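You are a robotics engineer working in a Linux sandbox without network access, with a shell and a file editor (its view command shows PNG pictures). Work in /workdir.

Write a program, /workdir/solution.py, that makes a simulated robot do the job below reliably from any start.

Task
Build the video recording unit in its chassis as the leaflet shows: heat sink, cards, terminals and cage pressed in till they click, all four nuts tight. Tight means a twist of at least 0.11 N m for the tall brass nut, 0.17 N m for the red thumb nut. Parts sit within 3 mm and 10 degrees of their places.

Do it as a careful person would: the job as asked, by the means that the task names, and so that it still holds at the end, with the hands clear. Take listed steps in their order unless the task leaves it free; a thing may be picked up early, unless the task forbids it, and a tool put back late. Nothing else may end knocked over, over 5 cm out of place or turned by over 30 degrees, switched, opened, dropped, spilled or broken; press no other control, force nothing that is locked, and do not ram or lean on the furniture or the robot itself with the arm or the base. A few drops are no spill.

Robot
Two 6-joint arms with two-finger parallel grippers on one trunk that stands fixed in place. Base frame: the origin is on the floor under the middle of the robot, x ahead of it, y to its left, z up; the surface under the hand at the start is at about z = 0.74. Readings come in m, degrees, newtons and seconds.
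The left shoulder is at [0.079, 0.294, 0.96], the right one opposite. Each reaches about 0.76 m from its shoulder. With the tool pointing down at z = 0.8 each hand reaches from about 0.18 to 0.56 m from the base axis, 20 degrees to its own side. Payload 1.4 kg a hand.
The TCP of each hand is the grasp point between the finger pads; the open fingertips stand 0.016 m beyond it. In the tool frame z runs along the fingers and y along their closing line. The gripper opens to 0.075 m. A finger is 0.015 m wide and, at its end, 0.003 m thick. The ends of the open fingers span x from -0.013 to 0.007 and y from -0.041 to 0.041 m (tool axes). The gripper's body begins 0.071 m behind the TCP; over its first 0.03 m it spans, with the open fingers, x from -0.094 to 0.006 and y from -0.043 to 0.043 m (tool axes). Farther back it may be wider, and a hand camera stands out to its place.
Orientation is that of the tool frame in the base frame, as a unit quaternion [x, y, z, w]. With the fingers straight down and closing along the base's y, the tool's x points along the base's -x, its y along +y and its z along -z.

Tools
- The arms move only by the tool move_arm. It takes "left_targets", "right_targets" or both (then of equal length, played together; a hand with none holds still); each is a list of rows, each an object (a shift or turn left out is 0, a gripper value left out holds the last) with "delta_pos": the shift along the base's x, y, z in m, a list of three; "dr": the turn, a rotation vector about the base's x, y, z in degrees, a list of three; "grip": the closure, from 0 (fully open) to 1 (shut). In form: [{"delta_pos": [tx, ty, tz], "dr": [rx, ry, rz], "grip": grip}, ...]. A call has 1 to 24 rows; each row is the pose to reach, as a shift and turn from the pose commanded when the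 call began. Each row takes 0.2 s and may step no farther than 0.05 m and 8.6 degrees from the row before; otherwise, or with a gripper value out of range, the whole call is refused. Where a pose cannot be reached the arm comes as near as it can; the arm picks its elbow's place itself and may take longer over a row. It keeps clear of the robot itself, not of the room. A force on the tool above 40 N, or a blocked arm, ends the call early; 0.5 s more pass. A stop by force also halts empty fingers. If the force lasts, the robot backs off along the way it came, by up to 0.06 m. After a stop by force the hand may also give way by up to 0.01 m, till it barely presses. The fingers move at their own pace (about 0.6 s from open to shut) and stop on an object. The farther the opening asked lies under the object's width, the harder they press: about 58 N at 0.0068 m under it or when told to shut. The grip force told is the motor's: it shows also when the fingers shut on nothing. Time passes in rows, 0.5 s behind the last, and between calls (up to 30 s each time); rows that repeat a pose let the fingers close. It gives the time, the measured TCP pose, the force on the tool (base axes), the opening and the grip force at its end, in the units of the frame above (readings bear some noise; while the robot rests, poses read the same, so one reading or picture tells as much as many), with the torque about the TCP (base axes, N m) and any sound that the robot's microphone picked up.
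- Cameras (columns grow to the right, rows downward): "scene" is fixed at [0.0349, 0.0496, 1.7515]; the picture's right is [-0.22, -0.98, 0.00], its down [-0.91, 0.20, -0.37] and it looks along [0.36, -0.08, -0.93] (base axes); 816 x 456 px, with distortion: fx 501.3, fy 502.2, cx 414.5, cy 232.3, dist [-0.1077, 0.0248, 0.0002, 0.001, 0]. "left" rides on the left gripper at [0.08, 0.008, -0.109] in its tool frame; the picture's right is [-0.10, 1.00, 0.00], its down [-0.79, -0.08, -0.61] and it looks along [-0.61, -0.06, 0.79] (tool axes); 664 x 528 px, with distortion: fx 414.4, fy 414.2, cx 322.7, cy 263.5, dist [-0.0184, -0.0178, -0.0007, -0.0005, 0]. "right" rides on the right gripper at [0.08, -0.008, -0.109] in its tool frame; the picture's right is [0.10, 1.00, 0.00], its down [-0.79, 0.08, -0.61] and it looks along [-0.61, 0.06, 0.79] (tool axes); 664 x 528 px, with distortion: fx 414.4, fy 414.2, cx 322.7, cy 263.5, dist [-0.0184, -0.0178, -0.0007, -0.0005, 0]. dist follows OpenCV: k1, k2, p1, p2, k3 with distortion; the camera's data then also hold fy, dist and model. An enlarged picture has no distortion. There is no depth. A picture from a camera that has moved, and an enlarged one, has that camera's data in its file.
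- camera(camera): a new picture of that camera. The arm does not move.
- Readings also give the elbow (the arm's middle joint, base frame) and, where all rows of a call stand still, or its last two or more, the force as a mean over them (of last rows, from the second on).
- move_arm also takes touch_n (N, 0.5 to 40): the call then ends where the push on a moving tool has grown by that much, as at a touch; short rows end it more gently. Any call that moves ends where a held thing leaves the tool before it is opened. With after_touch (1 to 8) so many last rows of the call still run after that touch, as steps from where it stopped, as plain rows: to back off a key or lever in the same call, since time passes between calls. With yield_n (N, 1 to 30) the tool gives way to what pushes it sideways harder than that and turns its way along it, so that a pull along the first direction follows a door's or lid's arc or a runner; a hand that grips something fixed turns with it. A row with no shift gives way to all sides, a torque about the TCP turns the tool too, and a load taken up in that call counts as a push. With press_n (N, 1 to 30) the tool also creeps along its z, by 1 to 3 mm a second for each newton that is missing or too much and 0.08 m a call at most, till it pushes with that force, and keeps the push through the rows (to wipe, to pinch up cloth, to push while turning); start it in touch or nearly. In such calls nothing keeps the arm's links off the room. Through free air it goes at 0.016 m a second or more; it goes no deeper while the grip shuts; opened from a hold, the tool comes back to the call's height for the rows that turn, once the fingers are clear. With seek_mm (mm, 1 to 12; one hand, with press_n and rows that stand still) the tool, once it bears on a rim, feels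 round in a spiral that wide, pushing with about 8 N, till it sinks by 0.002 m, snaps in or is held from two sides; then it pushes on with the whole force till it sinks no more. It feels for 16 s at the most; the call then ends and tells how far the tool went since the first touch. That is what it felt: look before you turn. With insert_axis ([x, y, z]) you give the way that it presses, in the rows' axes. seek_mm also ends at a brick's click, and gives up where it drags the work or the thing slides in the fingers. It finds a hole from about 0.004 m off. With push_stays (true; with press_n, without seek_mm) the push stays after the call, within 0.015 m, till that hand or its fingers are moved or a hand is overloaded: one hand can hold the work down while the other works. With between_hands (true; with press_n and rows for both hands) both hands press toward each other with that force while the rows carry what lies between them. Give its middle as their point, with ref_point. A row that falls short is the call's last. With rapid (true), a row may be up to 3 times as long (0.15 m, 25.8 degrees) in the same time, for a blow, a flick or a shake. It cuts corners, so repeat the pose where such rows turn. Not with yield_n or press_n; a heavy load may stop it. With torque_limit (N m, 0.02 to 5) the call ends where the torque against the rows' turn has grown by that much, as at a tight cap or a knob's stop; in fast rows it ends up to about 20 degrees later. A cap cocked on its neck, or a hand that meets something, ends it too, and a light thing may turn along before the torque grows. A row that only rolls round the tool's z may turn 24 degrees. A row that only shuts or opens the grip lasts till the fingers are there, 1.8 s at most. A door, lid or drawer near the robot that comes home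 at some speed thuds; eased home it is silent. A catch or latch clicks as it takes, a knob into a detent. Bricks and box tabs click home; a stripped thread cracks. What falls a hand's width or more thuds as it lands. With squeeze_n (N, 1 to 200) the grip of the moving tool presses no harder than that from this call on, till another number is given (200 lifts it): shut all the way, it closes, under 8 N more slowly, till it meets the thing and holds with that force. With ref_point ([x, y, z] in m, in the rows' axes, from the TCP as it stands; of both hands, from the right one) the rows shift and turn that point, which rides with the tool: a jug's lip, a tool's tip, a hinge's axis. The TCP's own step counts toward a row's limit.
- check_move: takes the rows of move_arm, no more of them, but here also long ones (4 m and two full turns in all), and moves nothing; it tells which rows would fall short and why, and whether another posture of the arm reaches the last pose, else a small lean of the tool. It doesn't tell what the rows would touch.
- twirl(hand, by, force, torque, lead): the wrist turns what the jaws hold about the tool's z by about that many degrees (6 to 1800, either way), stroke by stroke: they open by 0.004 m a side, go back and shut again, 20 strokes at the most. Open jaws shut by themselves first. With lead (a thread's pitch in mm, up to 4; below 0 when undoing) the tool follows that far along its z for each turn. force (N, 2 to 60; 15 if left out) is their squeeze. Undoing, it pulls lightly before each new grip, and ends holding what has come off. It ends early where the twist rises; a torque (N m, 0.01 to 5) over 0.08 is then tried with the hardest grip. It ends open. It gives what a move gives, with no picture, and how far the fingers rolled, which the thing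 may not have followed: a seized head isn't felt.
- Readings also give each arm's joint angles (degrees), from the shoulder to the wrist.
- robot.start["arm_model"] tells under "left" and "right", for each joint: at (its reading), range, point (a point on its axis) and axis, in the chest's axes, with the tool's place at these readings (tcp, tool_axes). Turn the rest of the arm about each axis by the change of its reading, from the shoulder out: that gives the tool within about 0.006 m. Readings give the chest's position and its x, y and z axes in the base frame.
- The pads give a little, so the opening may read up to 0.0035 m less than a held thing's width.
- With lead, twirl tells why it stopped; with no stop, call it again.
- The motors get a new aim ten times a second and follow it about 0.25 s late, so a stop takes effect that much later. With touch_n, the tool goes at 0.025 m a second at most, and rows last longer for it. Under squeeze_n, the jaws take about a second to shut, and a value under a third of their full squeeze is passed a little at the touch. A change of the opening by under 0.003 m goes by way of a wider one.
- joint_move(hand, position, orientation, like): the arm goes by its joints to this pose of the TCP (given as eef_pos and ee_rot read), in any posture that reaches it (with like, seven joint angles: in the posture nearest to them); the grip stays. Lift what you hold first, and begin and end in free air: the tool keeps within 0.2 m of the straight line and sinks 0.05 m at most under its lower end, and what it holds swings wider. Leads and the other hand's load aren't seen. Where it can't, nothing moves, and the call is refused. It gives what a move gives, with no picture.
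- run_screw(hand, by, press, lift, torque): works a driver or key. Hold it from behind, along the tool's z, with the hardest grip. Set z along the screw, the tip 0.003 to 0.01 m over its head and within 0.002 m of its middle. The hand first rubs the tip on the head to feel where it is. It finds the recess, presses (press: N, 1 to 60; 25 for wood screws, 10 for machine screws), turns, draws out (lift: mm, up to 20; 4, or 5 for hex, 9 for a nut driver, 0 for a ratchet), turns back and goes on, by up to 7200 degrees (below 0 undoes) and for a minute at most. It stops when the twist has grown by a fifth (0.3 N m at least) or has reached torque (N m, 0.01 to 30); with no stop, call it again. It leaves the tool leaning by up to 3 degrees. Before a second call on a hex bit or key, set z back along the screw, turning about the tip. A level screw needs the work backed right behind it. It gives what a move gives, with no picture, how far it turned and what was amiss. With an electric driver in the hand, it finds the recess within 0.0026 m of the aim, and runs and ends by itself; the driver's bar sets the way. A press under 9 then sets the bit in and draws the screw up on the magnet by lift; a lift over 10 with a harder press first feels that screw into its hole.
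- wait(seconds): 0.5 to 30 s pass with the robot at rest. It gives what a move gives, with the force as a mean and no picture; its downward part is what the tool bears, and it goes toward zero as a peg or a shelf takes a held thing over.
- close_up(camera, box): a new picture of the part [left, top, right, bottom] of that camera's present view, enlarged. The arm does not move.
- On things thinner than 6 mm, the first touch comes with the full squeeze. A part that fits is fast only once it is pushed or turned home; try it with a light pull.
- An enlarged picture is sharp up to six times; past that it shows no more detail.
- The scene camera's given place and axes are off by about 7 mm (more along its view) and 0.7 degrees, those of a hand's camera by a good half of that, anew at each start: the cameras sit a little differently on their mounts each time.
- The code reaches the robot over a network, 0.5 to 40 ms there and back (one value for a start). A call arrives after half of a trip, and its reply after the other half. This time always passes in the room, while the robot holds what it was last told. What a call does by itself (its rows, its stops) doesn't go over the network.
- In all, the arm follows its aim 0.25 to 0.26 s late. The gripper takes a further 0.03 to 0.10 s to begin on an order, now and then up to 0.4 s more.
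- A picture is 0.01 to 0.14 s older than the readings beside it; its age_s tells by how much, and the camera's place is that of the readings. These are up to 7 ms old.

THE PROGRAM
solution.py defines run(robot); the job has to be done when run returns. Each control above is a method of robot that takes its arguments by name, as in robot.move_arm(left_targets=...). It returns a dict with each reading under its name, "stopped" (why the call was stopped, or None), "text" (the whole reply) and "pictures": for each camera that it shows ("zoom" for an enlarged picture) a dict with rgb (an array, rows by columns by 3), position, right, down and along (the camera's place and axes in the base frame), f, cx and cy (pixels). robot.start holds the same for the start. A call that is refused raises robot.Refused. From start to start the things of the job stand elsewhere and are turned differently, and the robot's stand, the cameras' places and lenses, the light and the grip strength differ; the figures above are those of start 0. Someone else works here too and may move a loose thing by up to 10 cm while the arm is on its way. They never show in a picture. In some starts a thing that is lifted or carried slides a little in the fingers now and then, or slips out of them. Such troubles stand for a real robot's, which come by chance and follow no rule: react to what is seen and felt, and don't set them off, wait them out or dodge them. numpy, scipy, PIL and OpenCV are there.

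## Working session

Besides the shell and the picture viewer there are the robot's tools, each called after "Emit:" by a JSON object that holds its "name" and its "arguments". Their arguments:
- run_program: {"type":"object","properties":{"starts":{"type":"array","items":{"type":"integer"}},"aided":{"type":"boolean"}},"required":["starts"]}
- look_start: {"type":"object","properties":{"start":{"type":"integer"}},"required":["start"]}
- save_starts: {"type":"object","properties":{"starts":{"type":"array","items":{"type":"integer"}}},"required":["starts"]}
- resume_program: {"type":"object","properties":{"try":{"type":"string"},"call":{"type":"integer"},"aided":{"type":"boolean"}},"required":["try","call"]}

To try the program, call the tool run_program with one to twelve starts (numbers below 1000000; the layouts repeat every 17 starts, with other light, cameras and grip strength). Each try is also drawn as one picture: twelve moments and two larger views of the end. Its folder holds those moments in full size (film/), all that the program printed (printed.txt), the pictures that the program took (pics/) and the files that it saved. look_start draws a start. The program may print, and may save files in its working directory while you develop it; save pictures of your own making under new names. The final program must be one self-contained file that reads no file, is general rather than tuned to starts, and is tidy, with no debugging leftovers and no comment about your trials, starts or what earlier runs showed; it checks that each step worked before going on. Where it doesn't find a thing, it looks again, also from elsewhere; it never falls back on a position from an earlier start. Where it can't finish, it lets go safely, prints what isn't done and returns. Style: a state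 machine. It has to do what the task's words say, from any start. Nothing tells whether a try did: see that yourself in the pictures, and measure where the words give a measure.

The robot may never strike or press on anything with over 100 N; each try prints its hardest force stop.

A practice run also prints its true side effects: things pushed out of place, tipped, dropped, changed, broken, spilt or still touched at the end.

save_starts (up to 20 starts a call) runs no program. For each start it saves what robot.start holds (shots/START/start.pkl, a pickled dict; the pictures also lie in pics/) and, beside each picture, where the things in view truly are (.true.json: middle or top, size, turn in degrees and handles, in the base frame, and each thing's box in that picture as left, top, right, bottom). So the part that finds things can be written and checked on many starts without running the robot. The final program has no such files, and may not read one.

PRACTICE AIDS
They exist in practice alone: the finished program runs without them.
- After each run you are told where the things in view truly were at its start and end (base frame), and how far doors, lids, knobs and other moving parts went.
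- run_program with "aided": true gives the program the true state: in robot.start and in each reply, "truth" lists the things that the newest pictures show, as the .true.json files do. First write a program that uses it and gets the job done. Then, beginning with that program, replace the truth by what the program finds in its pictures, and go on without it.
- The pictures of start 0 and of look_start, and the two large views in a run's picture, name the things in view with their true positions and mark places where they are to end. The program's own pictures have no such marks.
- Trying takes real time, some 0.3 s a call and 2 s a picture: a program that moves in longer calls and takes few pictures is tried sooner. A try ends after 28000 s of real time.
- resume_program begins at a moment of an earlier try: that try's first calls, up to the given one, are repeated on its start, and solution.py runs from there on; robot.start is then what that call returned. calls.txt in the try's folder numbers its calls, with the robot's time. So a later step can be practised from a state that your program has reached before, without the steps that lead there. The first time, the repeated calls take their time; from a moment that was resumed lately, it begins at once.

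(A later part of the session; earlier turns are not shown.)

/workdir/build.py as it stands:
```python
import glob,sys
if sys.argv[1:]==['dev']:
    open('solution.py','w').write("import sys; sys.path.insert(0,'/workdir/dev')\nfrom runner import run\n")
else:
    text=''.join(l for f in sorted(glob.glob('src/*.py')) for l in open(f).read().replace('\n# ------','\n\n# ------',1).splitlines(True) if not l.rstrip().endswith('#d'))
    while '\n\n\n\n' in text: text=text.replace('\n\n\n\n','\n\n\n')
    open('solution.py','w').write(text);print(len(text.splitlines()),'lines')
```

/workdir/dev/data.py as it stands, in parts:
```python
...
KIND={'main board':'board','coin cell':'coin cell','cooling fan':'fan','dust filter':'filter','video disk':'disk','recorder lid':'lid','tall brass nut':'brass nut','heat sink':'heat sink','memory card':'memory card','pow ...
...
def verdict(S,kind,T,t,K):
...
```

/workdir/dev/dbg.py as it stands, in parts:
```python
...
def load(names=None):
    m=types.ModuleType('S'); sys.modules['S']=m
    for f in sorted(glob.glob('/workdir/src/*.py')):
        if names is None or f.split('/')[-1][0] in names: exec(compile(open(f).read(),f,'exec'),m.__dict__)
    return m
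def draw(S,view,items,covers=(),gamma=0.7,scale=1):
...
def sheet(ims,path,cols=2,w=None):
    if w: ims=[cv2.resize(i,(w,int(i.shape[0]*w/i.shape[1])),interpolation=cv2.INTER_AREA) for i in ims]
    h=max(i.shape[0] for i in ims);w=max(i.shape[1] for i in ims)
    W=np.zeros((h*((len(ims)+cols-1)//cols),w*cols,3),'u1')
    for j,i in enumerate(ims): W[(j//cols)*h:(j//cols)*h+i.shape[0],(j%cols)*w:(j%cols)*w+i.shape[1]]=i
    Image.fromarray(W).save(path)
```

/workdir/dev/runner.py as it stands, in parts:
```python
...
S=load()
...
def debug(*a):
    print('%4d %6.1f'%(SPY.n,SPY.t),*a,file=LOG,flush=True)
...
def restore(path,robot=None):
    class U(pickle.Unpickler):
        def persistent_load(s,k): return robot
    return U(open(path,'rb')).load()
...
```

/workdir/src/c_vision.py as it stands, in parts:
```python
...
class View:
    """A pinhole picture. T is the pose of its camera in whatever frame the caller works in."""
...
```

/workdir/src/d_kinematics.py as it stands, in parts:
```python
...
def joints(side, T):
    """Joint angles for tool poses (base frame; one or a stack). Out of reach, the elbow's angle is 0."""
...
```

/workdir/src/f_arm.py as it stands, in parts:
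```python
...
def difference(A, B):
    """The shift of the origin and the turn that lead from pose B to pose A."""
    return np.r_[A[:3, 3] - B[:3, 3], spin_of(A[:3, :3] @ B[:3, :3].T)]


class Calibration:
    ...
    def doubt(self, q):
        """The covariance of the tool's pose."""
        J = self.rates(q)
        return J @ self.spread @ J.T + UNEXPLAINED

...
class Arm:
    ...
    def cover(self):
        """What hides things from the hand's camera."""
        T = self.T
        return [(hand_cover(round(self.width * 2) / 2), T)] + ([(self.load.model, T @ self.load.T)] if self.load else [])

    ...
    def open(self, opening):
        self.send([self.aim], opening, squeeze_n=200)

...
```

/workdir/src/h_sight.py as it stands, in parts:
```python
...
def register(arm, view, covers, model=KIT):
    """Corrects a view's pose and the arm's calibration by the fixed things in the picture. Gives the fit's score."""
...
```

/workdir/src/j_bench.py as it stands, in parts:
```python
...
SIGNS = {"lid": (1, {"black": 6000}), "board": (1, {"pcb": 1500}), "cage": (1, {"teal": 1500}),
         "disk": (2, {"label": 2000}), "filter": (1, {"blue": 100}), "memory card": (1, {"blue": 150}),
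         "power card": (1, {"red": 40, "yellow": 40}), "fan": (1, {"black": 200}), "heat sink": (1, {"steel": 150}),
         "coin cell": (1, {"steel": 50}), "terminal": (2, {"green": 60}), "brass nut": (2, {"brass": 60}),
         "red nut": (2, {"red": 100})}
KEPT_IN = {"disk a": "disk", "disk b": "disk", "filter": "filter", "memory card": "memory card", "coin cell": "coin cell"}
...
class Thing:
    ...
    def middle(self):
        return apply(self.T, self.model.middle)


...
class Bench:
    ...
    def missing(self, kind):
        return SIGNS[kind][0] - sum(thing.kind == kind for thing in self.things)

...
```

Emit:
{"name": "run_program", "arguments": {"starts": [0,1,2,3,5,6,7,9,12,13,14,16]}}

```text
start 0: the program ran to its end; ended at 51 s after 36 calls; force stops 0; side effects: none; picture: runs/012_start0/film.png
truly, at the start (base frame, m): main board middle [0.379, 0.344, 0.747], turned -88.0 degrees; coin cell middle [0.389, 0.065, 0.76], turned -90.0 degrees; cooling fan middle [0.278, -0.129, 0.745], turned 84.0 degrees; dust filter middle [0.365, 0.005, 0.778], turned -90.0 degrees; video disk middle [0.4, -0.17, 0.785], turned -90.0 degrees; video disk middle [0.4, -0.235, 0.785], turned -90.0 degrees; recorder lid middle [0.548, -0.239, 0.791], turned 81.0 degrees; tall brass nut middle [0.654, 0.196, 0.761], turned 33.0 degrees; tall brass nut middle [0.369, -0.037, 0.761], turned -177.0 degrees; heat sink middle [0.606, 0.131, 0.759], turned -176.0 degrees; memory card middle [0.485, 0.155, 0.764], turned -90.0 degrees; power card middle [0.284, 0.157, 0.756], turned 30.0 degrees; alarm terminal middle [0.355, 0.181, 0.759], turned 29.0 degrees; alarm terminal middle [0.272, -0.076, 0.749], turned -96.0 degrees; disk cage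 middle [0.4, -0.085, 0.77], turned -90.0 degrees; red thumb nut middle [0.314, -0.327, 0.757], turned 113.0 degrees
truly, at the end (base frame, m): main board middle [0.379, 0.344, 0.747], turned -88.0 degrees; cooling fan middle [0.278, -0.129, 0.745], turned 84.0 degrees; dust filter middle [0.365, 0.005, 0.778], turned -90.0 degrees; video disk middle [0.4, -0.17, 0.785], turned -90.0 degrees; video disk middle [0.4, -0.235, 0.785], turned -90.0 degrees; recorder lid middle [0.548, -0.239, 0.791], turned 81.0 degrees; tall brass nut middle [0.654, 0.196, 0.761], turned 33.0 degrees; tall brass nut middle [0.369, -0.037, 0.761], turned -177.0 degrees; heat sink middle [0.606, 0.131, 0.759], turned -176.0 degrees; memory card middle [0.485, 0.155, 0.764], turned -90.0 degrees; power card middle [0.284, 0.157, 0.756], turned 30.0 degrees; alarm terminal middle [0.355, 0.181, 0.759], turned 29.0 degrees; alarm terminal middle [0.272, -0.076, 0.749], turned -96.0 degrees; disk cage middle [0.4, -0.085, 0.77], turned -90.0 degrees; red thumb nut middle [0.314, -0.327, 0.757], turned 113.0 degrees; red thumb nut middle [0.376, -0.276, 0.757], turned 113.0 degrees
calls 36 t 47.2 pics 26

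start 1: the program ran to its end; ended at 49 s after 34 calls; force stops 0; side effects: none; picture: runs/012_start1/film.png
truly, at the start (base frame, m): main board middle [0.642, 0.267, 0.765], turned -90.0 degrees; coin cell middle [0.439, 0.115, 0.76], turned -90.0 degrees; cooling fan middle [0.377, 0.276, 0.77], turned 167.0 degrees; dust filter middle [0.415, 0.055, 0.778], turned -90.0 degrees; video disk middle [0.45, -0.12, 0.785], turned -90.0 degrees; video disk middle [0.45, -0.185, 0.785], turned -90.0 degrees; recorder lid middle [0.61, -0.181, 0.791], turned 89.0 degrees; tall brass nut middle [0.518, 0.045, 0.761], turned 176.0 degrees; tall brass nut middle [0.669, 0.182, 0.761], turned -133.0 degrees; heat sink middle [0.604, 0.168, 0.759], turned -80.0 degrees; memory card middle [0.535, 0.205, 0.764], turned -90.0 degrees; power card middle [0.361, 0.189, 0.755], turned -23.0 degrees; alarm terminal middle [0.486, 0.325, 0.759], turned 62.0 degrees; alarm terminal middle [0.338, 0.331, 0.752], turned -158.0 degrees; disk cage middle [0.357, -0.001, 0.77], turned -178.0 degrees; red thumb nut middle [0.328, -0.108, 0.747], turned 143.0 degrees
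truly, at the end (base frame, m): main board middle [0.642, 0.267, 0.765], turned -90.0 degrees; cooling fan middle [0.377, 0.276, 0.77], turned 167.0 degrees; dust filter middle [0.415, 0.055, 0.778], turned -90.0 degrees; video disk middle [0.45, -0.12, 0.785], turned -90.0 degrees; video disk middle [0.45, -0.185, 0.785], turned -90.0 degrees; recorder lid middle [0.61, -0.181, 0.791], turned 89.0 degrees; tall brass nut middle [0.518, 0.045, 0.761], turned 176.0 degrees; tall brass nut middle [0.669, 0.182, 0.761], turned -133.0 degrees; heat sink middle [0.604, 0.168, 0.759], turned -80.0 degrees; memory card middle [0.535, 0.205, 0.764], turned -90.0 degrees; alarm terminal middle [0.486, 0.325, 0.759], turned 62.0 degrees; alarm terminal middle [0.338, 0.331, 0.752], turned -158.0 degrees; disk cage middle [0.357, -0.001, 0.77], turned -178.0 degrees; red thumb nut middle [0.328, -0.108, 0.747], turned 143.0 degrees; red thumb nut middle [0.501, -0.26, 0.757], turned -155.0 degrees; recorder chassis middle [0.61, 0.037, 0.797], turned -90.0 degrees
calls 34 t 48.7 pics 24

start 2: the program ran to its end; ended at 75 s after 49 calls; force stops 0; side effects: none; picture: runs/012_start2/film.png
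truly, at the start (base frame, m): main board middle [0.636, 0.11, 0.765], turned -22.0 degrees; coin cell middle [0.439, -0.035, 0.76], turned -90.0 degrees; cooling fan middle [0.334, -0.329, 0.765], turned 158.0 degrees; dust filter middle [0.415, -0.095, 0.778], turned -90.0 degrees; video disk middle [0.45, -0.27, 0.785], turned -90.0 degrees; video disk middle [0.45, -0.335, 0.785], turned -90.0 degrees; recorder lid middle [0.618, -0.338, 0.791], turned -90.0 degrees; tall brass nut middle [0.74, 0.107, 0.751], turned -59.0 degrees; tall brass nut middle [0.478, -0.086, 0.761], turned 90.0 degrees; heat sink middle [0.51, 0.189, 0.757], turned -45.0 degrees; memory card middle [0.535, 0.055, 0.764], turned -90.0 degrees; power card middle [0.414, 0.198, 0.747], turned -109.0 degrees; alarm terminal middle [0.337, 0.017, 0.749], turned 120.0 degrees; alarm terminal middle [0.442, -0.078, 0.759], turned 163.0 degrees; disk cage middle [0.346, -0.12, 0.768], turned 11.0 degrees; red thumb nut middle [0.408, -0.222, 0.757], turned -37.0 degrees
truly, at the end (base frame, m): main board middle [0.636, 0.11, 0.765], turned -22.0 degrees; coin cell middle [0.439, -0.035, 0.76], turned -90.0 degrees; cooling fan middle [0.334, -0.329, 0.765], turned 158.0 degrees; dust filter middle [0.415, -0.095, 0.778], turned -90.0 degrees; video disk middle [0.45, -0.27, 0.785], turned -90.0 degrees; video disk middle [0.45, -0.335, 0.785], turned -90.0 degrees; recorder lid middle [0.618, -0.338, 0.791], turned -90.0 degrees; tall brass nut middle [0.74, 0.107, 0.751], turned -59.0 degrees; tall brass nut middle [0.478, -0.086, 0.761], turned 90.0 degrees; heat sink middle [0.51, 0.189, 0.757], turned -45.0 degrees; memory card middle [0.535, 0.055, 0.764], turned -90.0 degrees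; power card middle [0.414, 0.198, 0.747], turned -109.0 degrees; alarm terminal middle [0.337, 0.017, 0.749], turned 120.0 degrees; alarm terminal middle [0.442, -0.078, 0.759], turned 163.0 degrees; disk cage middle [0.346, -0.12, 0.768], turned 11.0 degrees; red thumb nut middle [0.408, -0.222, 0.757], turned -37.0 degrees
calls 49 t 74.1 pics 31

start 3: the program ran to its end; ended at 115 s after 60 calls; force stops 0; side effects: none; picture: runs/012_start3/film.png
truly, at the start (base frame, m): main board middle [0.492, 0.317, 0.765], turned -90.0 degrees; coin cell middle [0.289, 0.165, 0.76], turned -90.0 degrees; cooling fan middle [0.246, 0.309, 0.77], turned -88.0 degrees; dust filter middle [0.265, 0.105, 0.778], turned -90.0 degrees; video disk middle [0.3, -0.07, 0.785], turned -90.0 degrees; video disk middle [0.3, -0.135, 0.785], turned -90.0 degrees; recorder lid middle [0.468, -0.138, 0.791], turned -90.0 degrees; tall brass nut middle [0.24, 0.199, 0.761], turned -166.0 degrees; tall brass nut middle [0.244, 0.419, 0.751], turned -77.0 degrees; heat sink middle [0.238, 0.253, 0.759], turned 35.0 degrees; memory card middle [0.385, 0.255, 0.764], turned -90.0 degrees; power card middle [0.31, 0.394, 0.75], turned -112.0 degrees; alarm terminal middle [0.321, 0.331, 0.759], turned 95.0 degrees; alarm terminal middle [0.329, 0.195, 0.759], turned 149.0 degrees; disk cage middle [0.3, 0.015, 0.77], turned -90.0 degrees; red thumb nut middle [0.206, -0.008, 0.757], turned -171.0 degrees
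truly, at the end (base frame, m): main board middle [0.492, 0.317, 0.765], turned -90.0 degrees; coin cell middle [0.289, 0.165, 0.76], turned -90.0 degrees; cooling fan middle [0.246, 0.309, 0.77], turned -88.0 degrees; dust filter middle [0.265, 0.105, 0.778], turned -90.0 degrees; video disk middle [0.3, -0.07, 0.785], turned -90.0 degrees; video disk middle [0.3, -0.135, 0.785], turned -90.0 degrees; recorder lid middle [0.468, -0.138, 0.791], turned -90.0 degrees; tall brass nut middle [0.24, 0.199, 0.761], turned -166.0 degrees; tall brass nut middle [0.244, 0.419, 0.751], turned -77.0 degrees; heat sink middle [0.238, 0.253, 0.759], turned 35.0 degrees; memory card middle [0.385, 0.255, 0.764], turned -90.0 degrees; power card middle [0.31, 0.394, 0.75], turned -112.0 degrees; alarm terminal middle [0.321, 0.331, 0.759], turned 95.0 degrees; alarm terminal middle [0.329, 0.195, 0.759], turned 149.0 degrees; disk cage middle [0.3, 0.015, 0.77], turned -90.0 degrees; red thumb nut middle [0.206, -0.008, 0.757], turned -171.0 degrees
calls 60 t 115.2 pics 35

start 5: the program ran to its end; ended at 62 s after 42 calls; force stops 0; side effects: none; picture: runs/012_start5/film.png
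truly, at the start (base frame, m): main board middle [0.566, 0.188, 0.765], turned -13.0 degrees; coin cell middle [0.389, 0.015, 0.76], turned -90.0 degrees; cooling fan middle [0.354, 0.247, 0.76], turned 24.0 degrees; dust filter middle [0.365, -0.045, 0.778], turned -90.0 degrees; video disk middle [0.4, -0.22, 0.785], turned -90.0 degrees; video disk middle [0.4, -0.285, 0.785], turned -90.0 degrees; recorder lid middle [0.568, -0.288, 0.791], turned -90.0 degrees; tall brass nut middle [0.479, 0.241, 0.751], turned 0.0 degrees; tall brass nut middle [0.312, 0.082, 0.761], turned -37.0 degrees; heat sink middle [0.298, 0.036, 0.757], turned 128.0 degrees; memory card middle [0.485, 0.105, 0.764], turned -90.0 degrees; power card middle [0.441, 0.223, 0.755], turned 76.0 degrees; alarm terminal middle [0.434, 0.295, 0.749], turned -174.0 degrees; alarm terminal middle [0.41, -0.055, 0.76], turned -75.0 degrees; disk cage middle [0.4, -0.135, 0.77], turned -90.0 degrees; red thumb nut middle [0.42, -0.323, 0.757], turned -15.0 degrees
truly, at the end (base frame, m): main board middle [0.566, 0.188, 0.765], turned -13.0 degrees; dust filter middle [0.365, -0.045, 0.778], turned -90.0 degrees; video disk middle [0.4, -0.22, 0.785], turned -90.0 degrees; video disk middle [0.4, -0.285, 0.785], turned -90.0 degrees; recorder lid middle [0.568, -0.288, 0.791], turned -90.0 degrees; tall brass nut middle [0.479, 0.241, 0.751], turned 0.0 degrees; tall brass nut middle [0.312, 0.082, 0.761], turned -37.0 degrees; heat sink middle [0.298, 0.036, 0.757], turned 128.0 degrees; memory card middle [0.485, 0.105, 0.764], turned -90.0 degrees; power card middle [0.441, 0.223, 0.755], turned 76.0 degrees; alarm terminal middle [0.41, -0.055, 0.76], turned -75.0 degrees; disk cage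 middle [0.4, -0.135, 0.77], turned -90.0 degrees; red thumb nut middle [0.42, -0.323, 0.757], turned -15.0 degrees; red thumb nut middle [0.339, -0.364, 0.757], turned 74.0 degrees; recorder kit board middle [0.48, -0.08, 0.752], turned -90.0 degrees; red t-shirt middle [0.42, -0.57, 0.773]
calls 42 t 61.8 pics 29

start 6: the program ran to its end; ended at 101 s after 69 calls; force stops 0; side effects: none; picture: runs/012_start6/film.png
truly, at the start (base frame, m): main board middle [0.542, 0.217, 0.765], turned -90.0 degrees; coin cell middle [0.339, 0.065, 0.76], turned -90.0 degrees; cooling fan middle [0.268, 0.188, 0.77], turned -16.0 degrees; dust filter middle [0.315, 0.005, 0.778], turned -90.0 degrees; video disk middle [0.35, -0.17, 0.785], turned -90.0 degrees; video disk middle [0.35, -0.235, 0.785], turned -90.0 degrees; recorder lid middle [0.518, -0.238, 0.791], turned -90.0 degrees; tall brass nut middle [0.299, 0.073, 0.761], turned -145.0 degrees; tall brass nut middle [0.376, 0.042, 0.761], turned -106.0 degrees; heat sink middle [0.352, 0.289, 0.756], turned 83.0 degrees; memory card middle [0.435, 0.155, 0.764], turned -90.0 degrees; power card middle [0.245, -0.049, 0.748], turned 5.0 degrees; alarm terminal middle [0.463, 0.214, 0.759], turned 105.0 degrees; alarm terminal middle [0.235, 0.165, 0.745], turned -95.0 degrees; disk cage middle [0.35, -0.085, 0.77], turned -90.0 degrees; red thumb nut middle [0.322, -0.363, 0.754], turned 146.0 degrees
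truly, at the end (base frame, m): main board middle [0.542, 0.217, 0.765], turned -90.0 degrees; coin cell middle [0.339, 0.065, 0.76], turned -90.0 degrees; cooling fan middle [0.268, 0.188, 0.77], turned -16.0 degrees; dust filter middle [0.315, 0.005, 0.778], turned -90.0 degrees; video disk middle [0.35, -0.17, 0.785], turned -90.0 degrees; video disk middle [0.35, -0.235, 0.785], turned -90.0 degrees; recorder lid middle [0.518, -0.238, 0.791], turned -90.0 degrees; tall brass nut middle [0.299, 0.073, 0.761], turned -145.0 degrees; tall brass nut middle [0.376, 0.042, 0.761], turned -106.0 degrees; heat sink middle [0.352, 0.289, 0.756], turned 83.0 degrees; memory card middle [0.435, 0.155, 0.764], turned -90.0 degrees; power card middle [0.245, -0.049, 0.748], turned 5.0 degrees; alarm terminal middle [0.463, 0.214, 0.759], turned 105.0 degrees; alarm terminal middle [0.235, 0.165, 0.745], turned -95.0 degrees; disk cage middle [0.35, -0.085, 0.77], turned -90.0 degrees; red thumb nut middle [0.322, -0.363, 0.754], turned 146.0 degrees
calls 69 t 100.9 pics 43

start 7: the program ran to its end; ended at 87 s after 64 calls; force stops 0; side effects: none; picture: runs/012_start7/film.png
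truly, at the start (base frame, m): main board middle [0.642, 0.267, 0.765], turned -90.0 degrees; coin cell middle [0.439, 0.115, 0.76], turned -90.0 degrees; cooling fan middle [0.475, 0.012, 0.77], turned -170.0 degrees; dust filter middle [0.415, 0.055, 0.778], turned -90.0 degrees; video disk middle [0.45, -0.12, 0.785], turned -90.0 degrees; video disk middle [0.45, -0.185, 0.785], turned -90.0 degrees; recorder lid middle [0.618, -0.188, 0.791], turned -90.0 degrees; tall brass nut middle [0.528, 0.274, 0.761], turned 63.0 degrees; tall brass nut middle [0.414, 0.344, 0.751], turned 59.0 degrees; heat sink middle [0.384, 0.213, 0.759], turned -167.0 degrees; memory card middle [0.535, 0.205, 0.764], turned -90.0 degrees; power card middle [0.346, 0.135, 0.756], turned -170.0 degrees; alarm terminal middle [0.335, 0.313, 0.745], turned -87.0 degrees; alarm terminal middle [0.534, 0.351, 0.745], turned 22.0 degrees; disk cage middle [0.383, -0.015, 0.77], turned -92.0 degrees; red thumb nut middle [0.336, -0.151, 0.747], turned -171.0 degrees
truly, at the end (base frame, m): main board middle [0.642, 0.267, 0.765], turned -90.0 degrees; coin cell middle [0.439, 0.115, 0.76], turned -90.0 degrees; cooling fan middle [0.475, 0.012, 0.77], turned -170.0 degrees; dust filter middle [0.415, 0.055, 0.778], turned -90.0 degrees; video disk middle [0.45, -0.12, 0.785], turned -90.0 degrees; video disk middle [0.45, -0.185, 0.785], turned -90.0 degrees; recorder lid middle [0.618, -0.188, 0.791], turned -90.0 degrees; tall brass nut middle [0.528, 0.274, 0.761], turned 63.0 degrees; tall brass nut middle [0.414, 0.344, 0.751], turned 59.0 degrees; heat sink middle [0.384, 0.213, 0.759], turned -167.0 degrees; memory card middle [0.535, 0.205, 0.764], turned -90.0 degrees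; power card middle [0.346, 0.135, 0.756], turned -170.0 degrees; alarm terminal middle [0.335, 0.313, 0.745], turned -87.0 degrees; alarm terminal middle [0.534, 0.351, 0.745], turned 22.0 degrees; disk cage middle [0.383, -0.015, 0.77], turned -92.0 degrees; red thumb nut middle [0.336, -0.151, 0.747], turned -171.0 degrees
calls 64 t 86.5 pics 45

start 9: the program ran to its end; ended at 83 s after 52 calls; force stops 0; side effects: none; picture: runs/012_start9/film.png
truly, at the start (base frame, m): main board middle [0.577, 0.227, 0.765], turned -70.0 degrees; coin cell middle [0.389, 0.065, 0.76], turned -90.0 degrees; cooling fan middle [0.291, 0.235, 0.766], turned 1.0 degrees; dust filter middle [0.365, 0.005, 0.778], turned -90.0 degrees; video disk middle [0.4, -0.17, 0.785], turned -90.0 degrees; video disk middle [0.4, -0.235, 0.785], turned -90.0 degrees; recorder lid middle [0.568, -0.238, 0.791], turned -90.0 degrees; tall brass nut middle [0.369, 0.182, 0.761], turned -24.0 degrees; tall brass nut middle [0.344, 0.239, 0.761], turned 151.0 degrees; heat sink middle [0.313, 0.135, 0.759], turned 147.0 degrees; memory card middle [0.485, 0.155, 0.764], turned -90.0 degrees; power card middle [0.426, 0.346, 0.756], turned 119.0 degrees; alarm terminal middle [0.27, 0.083, 0.749], turned -90.0 degrees; alarm terminal middle [0.313, 0.039, 0.759], turned -17.0 degrees; disk cage middle [0.351, -0.088, 0.77], turned 16.0 degrees; red thumb nut middle [0.424, -0.272, 0.757], turned 83.0 degrees
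truly, at the end (base frame, m): main board middle [0.577, 0.227, 0.765], turned -70.0 degrees; coin cell middle [0.389, 0.065, 0.76], turned -90.0 degrees; cooling fan middle [0.291, 0.235, 0.766], turned 1.0 degrees; dust filter middle [0.365, 0.005, 0.778], turned -90.0 degrees; video disk middle [0.4, -0.17, 0.785], turned -90.0 degrees; video disk middle [0.4, -0.235, 0.785], turned -90.0 degrees; recorder lid middle [0.568, -0.238, 0.791], turned -90.0 degrees; tall brass nut middle [0.369, 0.182, 0.761], turned -24.0 degrees; tall brass nut middle [0.344, 0.239, 0.761], turned 151.0 degrees; heat sink middle [0.313, 0.135, 0.759], turned 147.0 degrees; memory card middle [0.485, 0.155, 0.764], turned -90.0 degrees; power card middle [0.426, 0.346, 0.756], turned 119.0 degrees; alarm terminal middle [0.27, 0.083, 0.749], turned -90.0 degrees; alarm terminal middle [0.313, 0.039, 0.759], turned -17.0 degrees; disk cage middle [0.351, -0.088, 0.77], turned 16.0 degrees; red thumb nut middle [0.424, -0.272, 0.757], turned 83.0 degrees
calls 52 t 82.5 pics 33

start 12: the program ran to its end; ended at 50 s after 33 calls; force stops 0; side effects: none; picture: runs/012_start12/film.png
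truly, at the start (base frame, m): main board middle [0.534, 0.183, 0.765], turned -76.0 degrees; coin cell middle [0.34, 0.065, 0.76], turned -90.0 degrees; cooling fan middle [0.325, 0.309, 0.745], turned 31.0 degrees; dust filter middle [0.315, 0.005, 0.778], turned -90.0 degrees; video disk middle [0.35, -0.17, 0.785], turned -90.0 degrees; video disk middle [0.35, -0.235, 0.785], turned -90.0 degrees; recorder lid middle [0.518, -0.238, 0.791], turned -90.0 degrees; tall brass nut middle [0.258, 0.043, 0.761], turned 94.0 degrees; tall brass nut middle [0.391, 0.178, 0.761], turned -155.0 degrees; heat sink middle [0.414, 0.245, 0.759], turned -113.0 degrees; memory card middle [0.435, 0.155, 0.764], turned -90.0 degrees; power card middle [0.359, -0.014, 0.766], turned -23.0 degrees; alarm terminal middle [0.291, 0.321, 0.749], turned -90.0 degrees; alarm terminal middle [0.269, -0.094, 0.759], turned -160.0 degrees; disk cage middle [0.35, -0.085, 0.77], turned -90.0 degrees; red thumb nut middle [0.247, -0.176, 0.749], turned 45.0 degrees
truly, at the end (base frame, m): main board middle [0.534, 0.183, 0.765], turned -76.0 degrees; coin cell middle [0.34, 0.065, 0.76], turned -90.0 degrees; cooling fan middle [0.325, 0.309, 0.745], turned 31.0 degrees; dust filter middle [0.315, 0.005, 0.778], turned -90.0 degrees; video disk middle [0.35, -0.17, 0.785], turned -90.0 degrees; video disk middle [0.35, -0.235, 0.785], turned -90.0 degrees; recorder lid middle [0.518, -0.238, 0.791], turned -90.0 degrees; tall brass nut middle [0.258, 0.043, 0.761], turned 94.0 degrees; tall brass nut middle [0.391, 0.178, 0.761], turned -155.0 degrees; heat sink middle [0.414, 0.245, 0.759], turned -113.0 degrees; memory card middle [0.435, 0.155, 0.764], turned -90.0 degrees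; power card middle [0.359, -0.014, 0.766], turned -23.0 degrees; alarm terminal middle [0.291, 0.321, 0.749], turned -90.0 degrees; alarm terminal middle [0.269, -0.094, 0.759], turned -160.0 degrees; disk cage middle [0.35, -0.085, 0.77], turned -90.0 degrees; red thumb nut middle [0.247, -0.176, 0.749], turned 45.0 degrees
calls 33 t 49.9 pics 23

start 13: the program ran to its end; ended at 110 s after 73 calls; force stops 0; side effects: none; picture: runs/012_start13/film.png
truly, at the start (base frame, m): main board middle [0.238, 0.235, 0.76], turned 57.0 degrees; coin cell middle [0.289, 0.115, 0.76], turned -90.0 degrees; cooling fan middle [0.18, -0.072, 0.76], turned 109.0 degrees; dust filter middle [0.265, 0.055, 0.778], turned -90.0 degrees; video disk middle [0.3, -0.12, 0.785], turned -90.0 degrees; video disk middle [0.3, -0.185, 0.785], turned -90.0 degrees; recorder lid middle [0.468, -0.188, 0.791], turned -90.0 degrees; tall brass nut middle [0.401, 0.253, 0.761], turned 90.0 degrees; tall brass nut middle [0.367, 0.385, 0.751], turned -138.0 degrees; heat sink middle [0.218, 0.365, 0.749], turned -48.0 degrees; memory card middle [0.385, 0.205, 0.764], turned -90.0 degrees; power card middle [0.19, 0.056, 0.748], turned 0.0 degrees; alarm terminal middle [0.324, 0.351, 0.745], turned -12.0 degrees; alarm terminal middle [0.297, 0.034, 0.759], turned 117.0 degrees; disk cage middle [0.3, -0.035, 0.77], turned -90.0 degrees; red thumb nut middle [0.187, -0.164, 0.747], turned -80.0 degrees
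truly, at the end (base frame, m): main board middle [0.238, 0.235, 0.76], turned 57.0 degrees; coin cell middle [0.289, 0.115, 0.76], turned -90.0 degrees; cooling fan middle [0.18, -0.072, 0.76], turned 109.0 degrees; dust filter middle [0.265, 0.055, 0.778], turned -90.0 degrees; video disk middle [0.3, -0.12, 0.785], turned -90.0 degrees; video disk middle [0.3, -0.185, 0.785], turned -90.0 degrees; recorder lid middle [0.468, -0.188, 0.791], turned -90.0 degrees; tall brass nut middle [0.401, 0.253, 0.761], turned 90.0 degrees; tall brass nut middle [0.367, 0.385, 0.751], turned -138.0 degrees; heat sink middle [0.218, 0.365, 0.749], turned -48.0 degrees; memory card middle [0.385, 0.205, 0.764], turned -90.0 degrees; power card middle [0.19, 0.056, 0.748], turned 0.0 degrees; alarm terminal middle [0.324, 0.351, 0.745], turned -12.0 degrees; alarm terminal middle [0.297, 0.034, 0.759], turned 117.0 degrees; disk cage middle [0.3, -0.035, 0.77], turned -90.0 degrees; red thumb nut middle [0.187, -0.164, 0.747], turned -80.0 degrees
calls 73 t 109.5 pics 45

start 14: the program ran to its end; ended at 80 s after 53 calls; force stops 0; side effects: none; picture: runs/012_start14/film.png
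truly, at the start (base frame, m): main board middle [0.592, 0.167, 0.765], turned -90.0 degrees; coin cell middle [0.389, 0.015, 0.76], turned -90.0 degrees; cooling fan middle [0.325, 0.145, 0.77], turned -97.0 degrees; dust filter middle [0.365, -0.045, 0.778], turned -90.0 degrees; video disk middle [0.4, -0.22, 0.785], turned -90.0 degrees; video disk middle [0.4, -0.285, 0.785], turned -90.0 degrees; recorder lid middle [0.568, -0.288, 0.791], turned -90.0 degrees; tall brass nut middle [0.495, 0.21, 0.761], turned 141.0 degrees; tall brass nut middle [0.319, -0.041, 0.761], turned -10.0 degrees; heat sink middle [0.43, 0.286, 0.749], turned 171.0 degrees; memory card middle [0.485, 0.105, 0.764], turned -90.0 degrees; power card middle [0.434, 0.121, 0.755], turned -85.0 degrees; alarm terminal middle [0.344, 0.225, 0.759], turned -149.0 degrees; alarm terminal middle [0.434, 0.08, 0.759], turned -176.0 degrees; disk cage middle [0.361, -0.141, 0.77], turned 67.0 degrees; red thumb nut middle [0.292, -0.387, 0.749], turned -16.0 degrees
truly, at the end (base frame, m): main board middle [0.592, 0.167, 0.765], turned -90.0 degrees; cooling fan middle [0.325, 0.145, 0.77], turned -97.0 degrees; dust filter middle [0.365, -0.045, 0.778], turned -90.0 degrees; video disk middle [0.4, -0.22, 0.785], turned -90.0 degrees; video disk middle [0.4, -0.285, 0.785], turned -90.0 degrees; recorder lid middle [0.568, -0.288, 0.791], turned -90.0 degrees; tall brass nut middle [0.495, 0.21, 0.761], turned 141.0 degrees; tall brass nut middle [0.319, -0.041, 0.761], turned -10.0 degrees; heat sink middle [0.43, 0.286, 0.749], turned 171.0 degrees; memory card middle [0.485, 0.105, 0.764], turned -90.0 degrees; power card middle [0.434, 0.121, 0.755], turned -85.0 degrees; alarm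 terminal middle [0.344, 0.225, 0.759], turned -149.0 degrees; alarm terminal middle [0.434, 0.08, 0.759], turned -176.0 degrees; disk cage middle [0.361, -0.141, 0.77], turned 67.0 degrees; red thumb nut middle [0.292, -0.387, 0.749], turned -16.0 degrees; red thumb nut middle [0.419, -0.383, 0.757], turned -97.0 degrees
calls 53 t 79.5 pics 37

start 16: the program ran to its end; ended at 82 s after 53 calls; force stops 0; side effects: none; picture: runs/012_start16/film.png
truly, at the start (base frame, m): main board middle [0.592, 0.167, 0.765], turned -90.0 degrees; coin cell middle [0.389, 0.015, 0.76], turned -90.0 degrees; cooling fan middle [0.427, -0.339, 0.77], turned 96.0 degrees; dust filter middle [0.365, -0.045, 0.778], turned -90.0 degrees; video disk middle [0.4, -0.22, 0.785], turned -90.0 degrees; video disk middle [0.4, -0.285, 0.785], turned -90.0 degrees; recorder lid middle [0.568, -0.288, 0.791], turned -90.0 degrees; tall brass nut middle [0.426, 0.112, 0.761], turned -86.0 degrees; tall brass nut middle [0.345, 0.004, 0.761], turned 69.0 degrees; heat sink middle [0.434, 0.261, 0.749], turned 140.0 degrees; memory card middle [0.485, 0.105, 0.764], turned -90.0 degrees; power card middle [0.316, -0.062, 0.755], turned 30.0 degrees; alarm terminal middle [0.37, 0.077, 0.759], turned 40.0 degrees; alarm terminal middle [0.289, -0.133, 0.745], turned 61.0 degrees; disk cage middle [0.401, -0.114, 0.77], turned -86.0 degrees; red thumb nut middle [0.293, -0.307, 0.752], turned -87.0 degrees
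truly, at the end (base frame, m): main board middle [0.592, 0.167, 0.765], turned -90.0 degrees; cooling fan middle [0.427, -0.339, 0.77], turned 96.0 degrees; video disk middle [0.4, -0.22, 0.785], turned -90.0 degrees; video disk middle [0.4, -0.285, 0.785], turned -90.0 degrees; recorder lid middle [0.568, -0.288, 0.791], turned -90.0 degrees; tall brass nut middle [0.426, 0.112, 0.761], turned -86.0 degrees; heat sink middle [0.434, 0.261, 0.749], turned 140.0 degrees; memory card middle [0.485, 0.105, 0.764], turned -90.0 degrees; alarm terminal middle [0.37, 0.077, 0.759], turned 40.0 degrees; disk cage middle [0.401, -0.114, 0.77], turned -86.0 degrees; red thumb nut middle [0.293, -0.307, 0.752], turned -87.0 degrees; red thumb nut middle [0.423, -0.389, 0.757], turned -149.0 degrees; red t-shirt middle [0.42, -0.57, 0.773]; grey washing basket middle [0.43, -0.576, 0.76], turned -90.0 degrees; recorder kit board middle [0.48, -0.08, 0.752], turned -90.0 degrees; recorder chassis middle [0.56, -0.063, 0.797], turned -90.0 degrees
calls 53 t 81.1 pics 34
```

```bash
cd /workdir
cat > dev/off.py <<'E'
import sys,time,json,os; sys.path.insert(0,'/workdir/dev')
import runner
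from runner import *
globals().update({k:v for k,v in S.__dict__.items() if not k.startswith('_') and k!='run'})
S.debug=lambda *a:print(*a);S.snap=lambda *a:None
from data import KIND,verdict
def truth(n):
    seen={}
    for c in ['scene','left','right']:
        for t in json.load(open(f'/workdir/shots/{n%17}/pics/000_{c}.true.json'))['things']: seen[(t['name'],tuple(t['centre']))]=t
    T=list(seen.values());K=np.array(next(t for t in T if t['name']=='dust filter')['centre'])*1000+(195,-17.85,0);K[2]=750
    return T,K
E
cat > tmp/t21.py <<'E'
import sys; sys.path.insert(0,'/workdir/dev')
from off import *
for r in sorted(glob.glob(f'runs/{sys.argv[1]}_*')):
    n=int(r.split('start')[1]);job=restore(r+'/end.pkl');T,K=truth(n);out=[]
    for th in job.bench.things:
        if th.kind in KEPT_IN.values(): continue
        e=min([verdict(S,th.kind,th.T,t,K) for t in T if KIND.get(t['name'])==th.kind])
        if e[0]>3 or max(e[1:])>3.5: out.append('%s(%.0f,%.0f,%.0f)'%(th.kind,*e)+(str(th.middle.round()) if e[0]>20 else ''))
    L=open(r+'/debug.txt').read()
    print(n,'missing',[k for k in SIGNS if job.bench.missing(k)],'looks',L.count('search '),'leads',L.count('lead '),'sight',[l.split()[-1] for l in L.split('\n') if 'sighting' in l],L.split()[-1],*out)
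E
OMP_NUM_THREADS=1 python tmp/t21.py 012
```

```text
0 missing [] looks 7 leads 17 sight ['0.59', '0.62', '0.58'] 29 lid(5,0,0) fan(1,4,0) red nut(81,2,0)[-185. -262.    7.]
1 missing [] looks 5 leads 15 sight ['0.60', '0.60', '0.60'] 27 board(4,1,0) heat sink(3,0,0) red nut(233,0,0)[-107. -299.    7.]
12 missing [] looks 6 leads 14 sight ['0.55', '0.55', '0.53'] 29 terminal(2,6,0) red nut(97,21,0)[-238. -257.    9.]
13 missing ['red nut'] looks 18 leads 20 sight ['0.59', '0.62', '0.66', '0.59', '0.62', '0.60'] 39 terminal(3,0,0) brass nut(3,0,0) red nut(166,0,0)[-241.  -38.    7.] board(4,1,0)
14 missing [] looks 10 leads 23 sight ['0.56', '0.58', '0.54'] 42 heat sink(544,114,0)[ -46. -188.   22.] power card(3,2,0) red nut(129,39,0)[-139. -321.    7.]
16 missing [] looks 10 leads 18 sight ['0.58', '0.63', '0.62', '0.58', '0.67', '0.64'] 35 power card(3,0,0) fan(127,38,0)[ -34. -195.   21.] lid(6,1,0) red nut(154,90,0)[-137. -327.    7.]
2 missing [] looks 9 leads 15 sight ['0.55', '0.61', '0.61', '0.60', '0.62', '0.57'] 35 lid(3,0,0) power card(18,2,0) heat sink(19,2,4) terminal(293,80,0)[  4. 272.  13.] board(3,1,0) red nut(193,0,0)[-227. -300.    8.]
3 missing ['red nut'] looks 18 leads 15 sight ['0.66', '0.60', '0.61'] 38 power card(4,0,0)
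5 missing [] looks 9 leads 17 sight ['0.63', '0.63', '0.66'] 32 fan(4,0,1) heat sink(1,0,4) red nut(90,0,0)[-220. -302.    7.]
6 missing [] looks 17 leads 19 sight ['0.61', '0.61', '0.63', '0.61', '0.63', '0.65'] 40 red nut(166,130,0)[-250. -196.    7.] fan(5,1,0)
7 missing [] looks 15 leads 29 sight ['0.57', '0.61', '0.61'] 43 red nut(175,0,0)[-139.  -78.    7.] board(5,0,0) fan(5,1,0)
9 missing [] looks 13 leads 17 sight ['0.56', '0.56', '0.57'] 33 heat sink(3,0,0) red nut(142,90,0)[-269. -307.    2.]
```

```bash
cd /workdir; cut -c1-130 runs/012_start2/debug.txt; grep -h search runs/012_start3/debug.txt runs/012_start13/debug.txt | cut -c1-90 | awk 'NR%2==0'; cat > dev/sn.py <<'E'
import sys; sys.path.insert(0,'/workdir/dev')
from dbg import *
import os
# sn.py run from to [cols] [w] [every]
r=glob.glob('/workdir/runs/'+sys.argv[1])[0];a,b=int(sys.argv[2]),int(sys.argv[3]);A=[int(x) for x in sys.argv[4:]]+[None]*3
F=[f for f in sorted(glob.glob(r+'/snaps/*.jpg')) if a<=int(os.path.basename(f)[:4])<=b][::A[2] or 1]
sheet([np.array(Image.open(f)) for f in F],'/workdir/tmp/a.png',A[0] or 5,A[1] or 360);print(len(F))
E
rm -f tmp/a.png; python dev/sn.py 012_start2 0 99 5 360
```

```text
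   7   10.9 left sighting 0.55
   9   15.5 left sighting 0.61
  11   19.2 left sighting 0.61
  12   19.2   lead lid at [ -15. -155.   40.]: 0.73 c0.83 s0.96
  13   19.2   lead cage at [-255.  -10.   20.]: 0.81 c0.83 s0.93
  14   19.2   lead fan at [-270. -230.    8.]: 0.77 c0.66 s1.00
  15   19.2   lead terminal at [-168.   35.    8.]: 0.84 c0.80 s1.00
  16   19.2   lead brass nut at [-130.   22.    8.]: 0.81 c0.85 s0.98
  17   19.2   lead red nut at [-202. -115.    7.]: 0.83 c0.86 s1.00
  17   19.2   slow find_kit 14.0
  17   19.2 search left gains [310, 228] missing ['board', 'power card', 'heat sink', 'terminal', 'brass nut', 'red nut']
  20   29.5   lead board at [ -2. 245.   7.]: 0.57 c0.62 s0.97
  21   29.5   lead power card at [-215.  322.    8.]: 0.83 c0.78 s1.00
  22   29.5   lead heat sink at [-118.  310.    8.]: 0.68 c0.66 s1.00
  23   29.5   lead terminal at [ 25. 265.   8.]: 0.75 c0.71 s1.00
  23   29.5   slow search 7.9
  23   29.5 search left gains [184, 215] missing ['board', 'brass nut', 'red nut']
  25   39.6 search left gains [117, 143] missing ['board', 'brass nut', 'red nut']
  28   42.8   lead board at [ 25. 222.   7.]: 0.78 c0.76 s0.94
  29   42.8   lead red nut at [-190.  298.    7.]: 0.54 c0.32 s1.00
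  29   42.8   slow search 4.8
  29   42.8 search left gains [53, 138] missing ['brass nut', 'red nut']
  32   49.6   lead red nut at [-192.  292.    7.]: 0.43 c0.30 s0.86
  32   49.6 search left gains [42, 138] missing ['brass nut', 'red nut']
  35   53.7   lead brass nut at [128. 220.   8.]: 0.79 c0.83 s1.00
  35   53.7 search right gains [27, 135] missing ['red nut']
  42   65.3 right sighting 0.60
  44   68.5 right sighting 0.62
  46   71.4 right sighting 0.57
  46   71.4 search right gains [29, 129] missing ['red nut']
  49   74.1   lead red nut at [-228. -300.    7.]: 0.83 c0.84 s1.00
  49   74.1 end done pics 31 cpu 35
  21   31.6   slow search 6.2
  27   40.4   slow search 7.4
  31   49.8 search left gains [65, 105] missing ['red nut']
  36   65.7 search left gains [52, 48] missing ['red nut']
  40   70.1 search left gains [21, 41] missing ['red nut']
  44   77.6 search left gains [15, 47] missing ['red nut']
  49   90.9 search left gains [12, 22] missing ['red nut']
  53   97.9 search left gains [11, 19] missing ['red nut']
  58  110.9 search left gains [6, 12] missing ['red nut']
  23   26.8   slow search 6.2
  26   37.0 search left gains [155, 149] missing ['board', 'power card', 'fan', 'heat sink
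  34   44.6 search left gains [62, 73] missing ['board', 'power card', 'fan', 'red nut']
  38   53.6 search left gains [40, 48] missing ['board', 'power card', 'fan', 'red nut']
  46   62.8 search left gains [26, 48] missing ['board', 'red nut']
  50   70.1 search left gains [13, 47] missing ['board', 'red nut']
  55   79.0 search left gains [7, 24] missing ['board', 'red nut']
  59   85.0 search right gains [4, 21] missing ['board', 'red nut']
  71  103.3 search right gains [5, 25] missing ['red nut']
15
```

View /workdir/tmp/a.png

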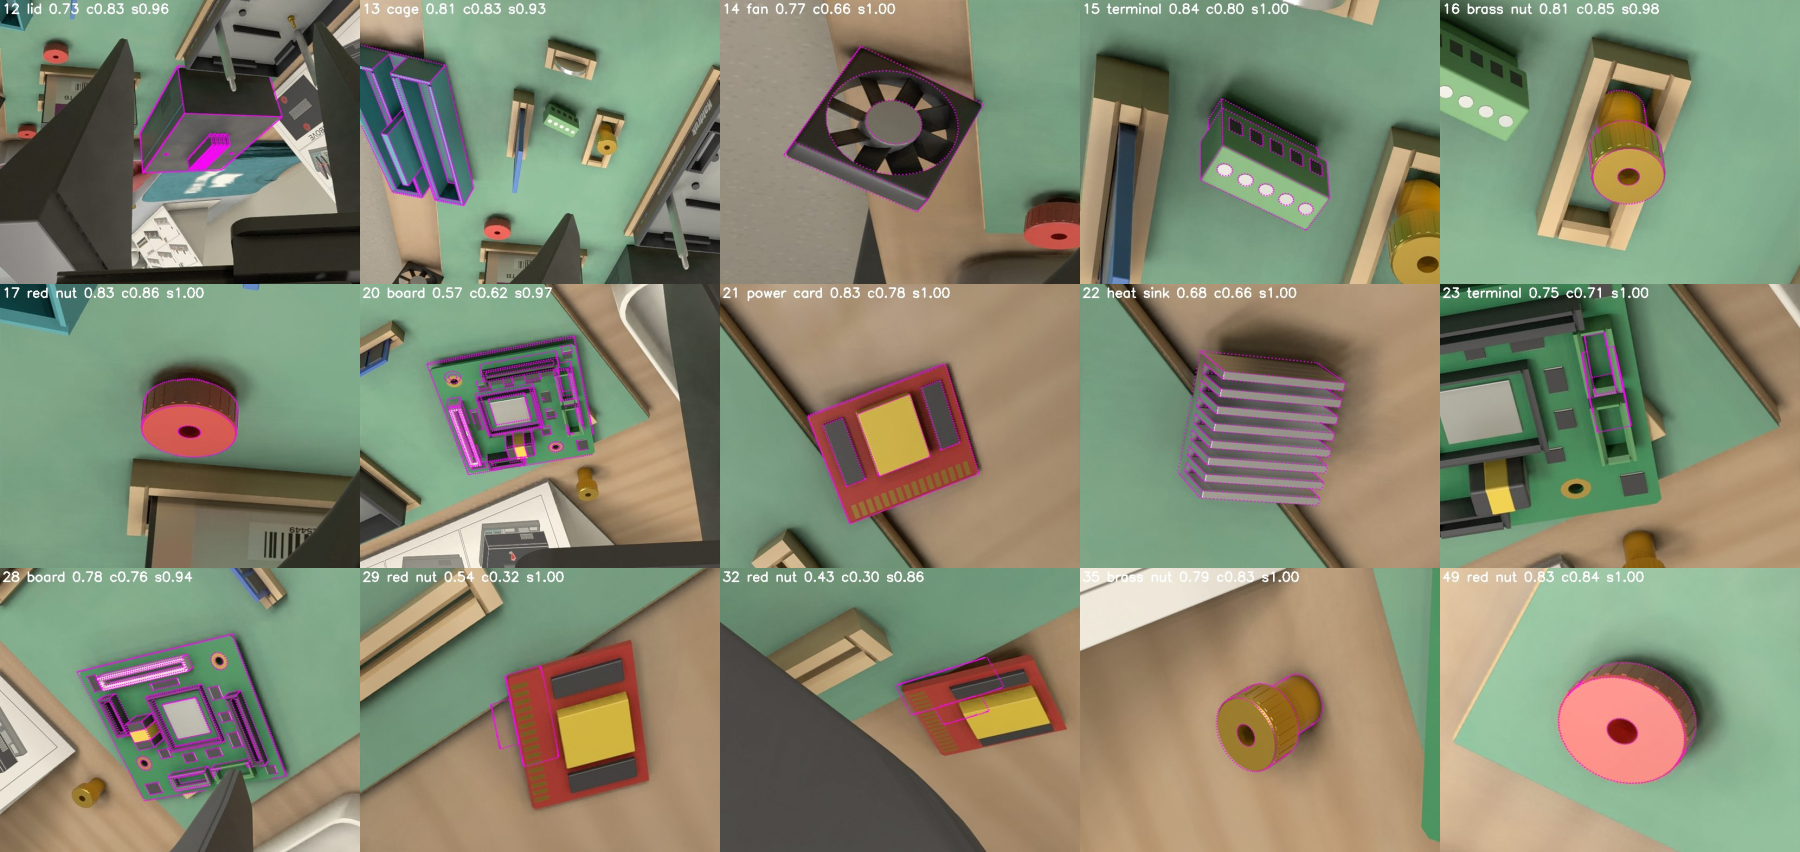

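```bash
cd /workdir; ls runs/012_start2/pics | head -30 | tr '\n' ' '; du -sh runs/012_start2/*; cat runs/012_start2/pics/*left.json | tail -c 700; echo; sed -n 15,22p runs/012_start2/calls.txt | cut -c1-200; df -h /workdir | tail -1
```

```text
000_left.json 000_left.png 000_right.json 000_right.png 000_scene.json 000_scene.png 004_zoom.json 004_zoom.png 006_zoom.json 006_zoom.png 008_left.json 008_left.png 011_left.json 011_left.png 013_left.json 013_left.png 014_zoom.json 014_zoom.png 015_zoom.json 015_zoom.png 017_zoom.json 017_zoom.png 018_zoom.json 018_zoom.png 019_zoom.json 019_zoom.png 020_zoom.json 020_zoom.png 023_left.json 023_left.png 4.0K	runs/012_start2/calls.txt
4.0K	runs/012_start2/debug.txt
156K	runs/012_start2/end.pkl
3.0M	runs/012_start2/film
1.3M	runs/012_start2/film.png
14M	runs/012_start2/pics
4.0K	runs/012_start2/printed.txt
540K	runs/012_start2/snaps
4.0K	runs/012_start2/solution.py
1.1M	runs/012_start2/states
208], "f": 414.4, "cx": 322.7, "cy": 263.5, "fy": 414.2, "dist": [-0.0184, -0.0178, -0.0007, -0.0005, 0], "model": "radial", "age_s": 0.027}{"position": [0.2891, -0.1298, 1.102], "right": [-0.6156, 0.7003, -0.3615], "down": [0.4809, 0.6972, 0.5315], "along": [0.6243, 0.1533, -0.766], "f": 414.4, "cx": 322.7, "cy": 263.5, "fy": 414.2, "dist": [-0.0184, -0.0178, -0.0007, -0.0005, 0], "model": "radial", "age_s": 0.053}{"position": [0.5348, 0.0424, 1.0155], "right": [-0.8166, 0.1206, -0.5645], "down": [-0.2755, 0.7779, 0.5647], "along": [0.5072, 0.6166, -0.6021], "f": 414.4, "cx": 322.7, "cy": 263.5, "fy": 414.2, "dist": [-0.0184, -0.0178, -0.0007, -0.0005, 0], "model": "radial", "age_s": 0.046}
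15 24.1 s close_up
16 25.6 s close_up
17 26.4 s close_up
18 29.5 s move_arm
19 29.5 s camera
20 30.0 s close_up
21 33.1 s close_up
22 34.4 s close_up
/dev/vda        252G  2.7G   79G   4% /
```

```bash
cd /workdir; cat > tmp/t22.py <<'E'
import sys; sys.path.insert(0,'/workdir/dev')
from off import *
r='runs/012_start2';job=restore(r+'/states/0017_search.pkl');arm=job.arm
j=json.load(open(r+'/pics/023_left.json'));j['rgb']=np.array(Image.open(r+'/pics/023_left.png'))[...,:3]
v=View(j);arm.read=v.told@inv(arm.told_mount);arm.q=joints('left',arm.read);print(arm.q,[s[0] for s in arm.calibration.sightings],arm.calibration.errors)
print(np.sqrt(np.diag(arm.calibration.doubt(arm.q))))
arm.local=HERE;T0=arm.T;v.T=T0@arm.mount;a=draw(S,v,[(KIT,HERE)],arm.cover())
f0=S.fit
def ff(*a,**k):
    x=f0(*a,**k);print('fit',x.score,x.count,difference(inv(x.T)@T0,T0));return x
S.fit=ff
print(S.register(arm,v,[(t.model,t.T) for t in job.bench.things]),difference(arm.T,T0))
sheet([a,draw(S,v,[(KIT,HERE)],arm.cover())],'tmp/a.png')
print(restore(r+'/end.pkl').arms['left'].calibration.errors)
E
rm -f tmp/a.png; OMP_NUM_THREADS=1 python tmp/t22.py
```

```text
[-14.36  29.56  61.42  86.05   3.89   6.56] [array([-16.98,  54.78,  27.16,  89.4 , -27.68,   9.22]), array([-48.77,  43.52,  45.23,  68.67,  16.14, -95.96]), array([-39.76,  36.57,  53.55,  63.51,   1.92,  14.45])] [   0.57    0.75   -1.19    5.76   -0.32    8.62    2.55   -0.15   -3.03   64.87 -105.12    1.23    1.12   -0.44   -0.01   -0.55   -0.46    0.47    0.14   -0.27    0.15]
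[2.53 1.24 2.   0.3  0.39 0.26]
fit 0.08980188782505781 211 [-3.31 -1.09  1.93  0.17 -0.65  0.41]
fit 0.23061936030132377 226 [-1.28 -5.01  5.31 -0.65 -0.73  0.36]
0.0 [0. 0. 0. 0. 0. 0.]
[   0.47    1.25   -1.39    5.63   -0.79    8.05    4.26   -0.13   -1.06   60.38 -106.55   -6.34    1.01    0.39    0.29    0.04   -0.97    0.37    0.27   -0.13    0.22]
```

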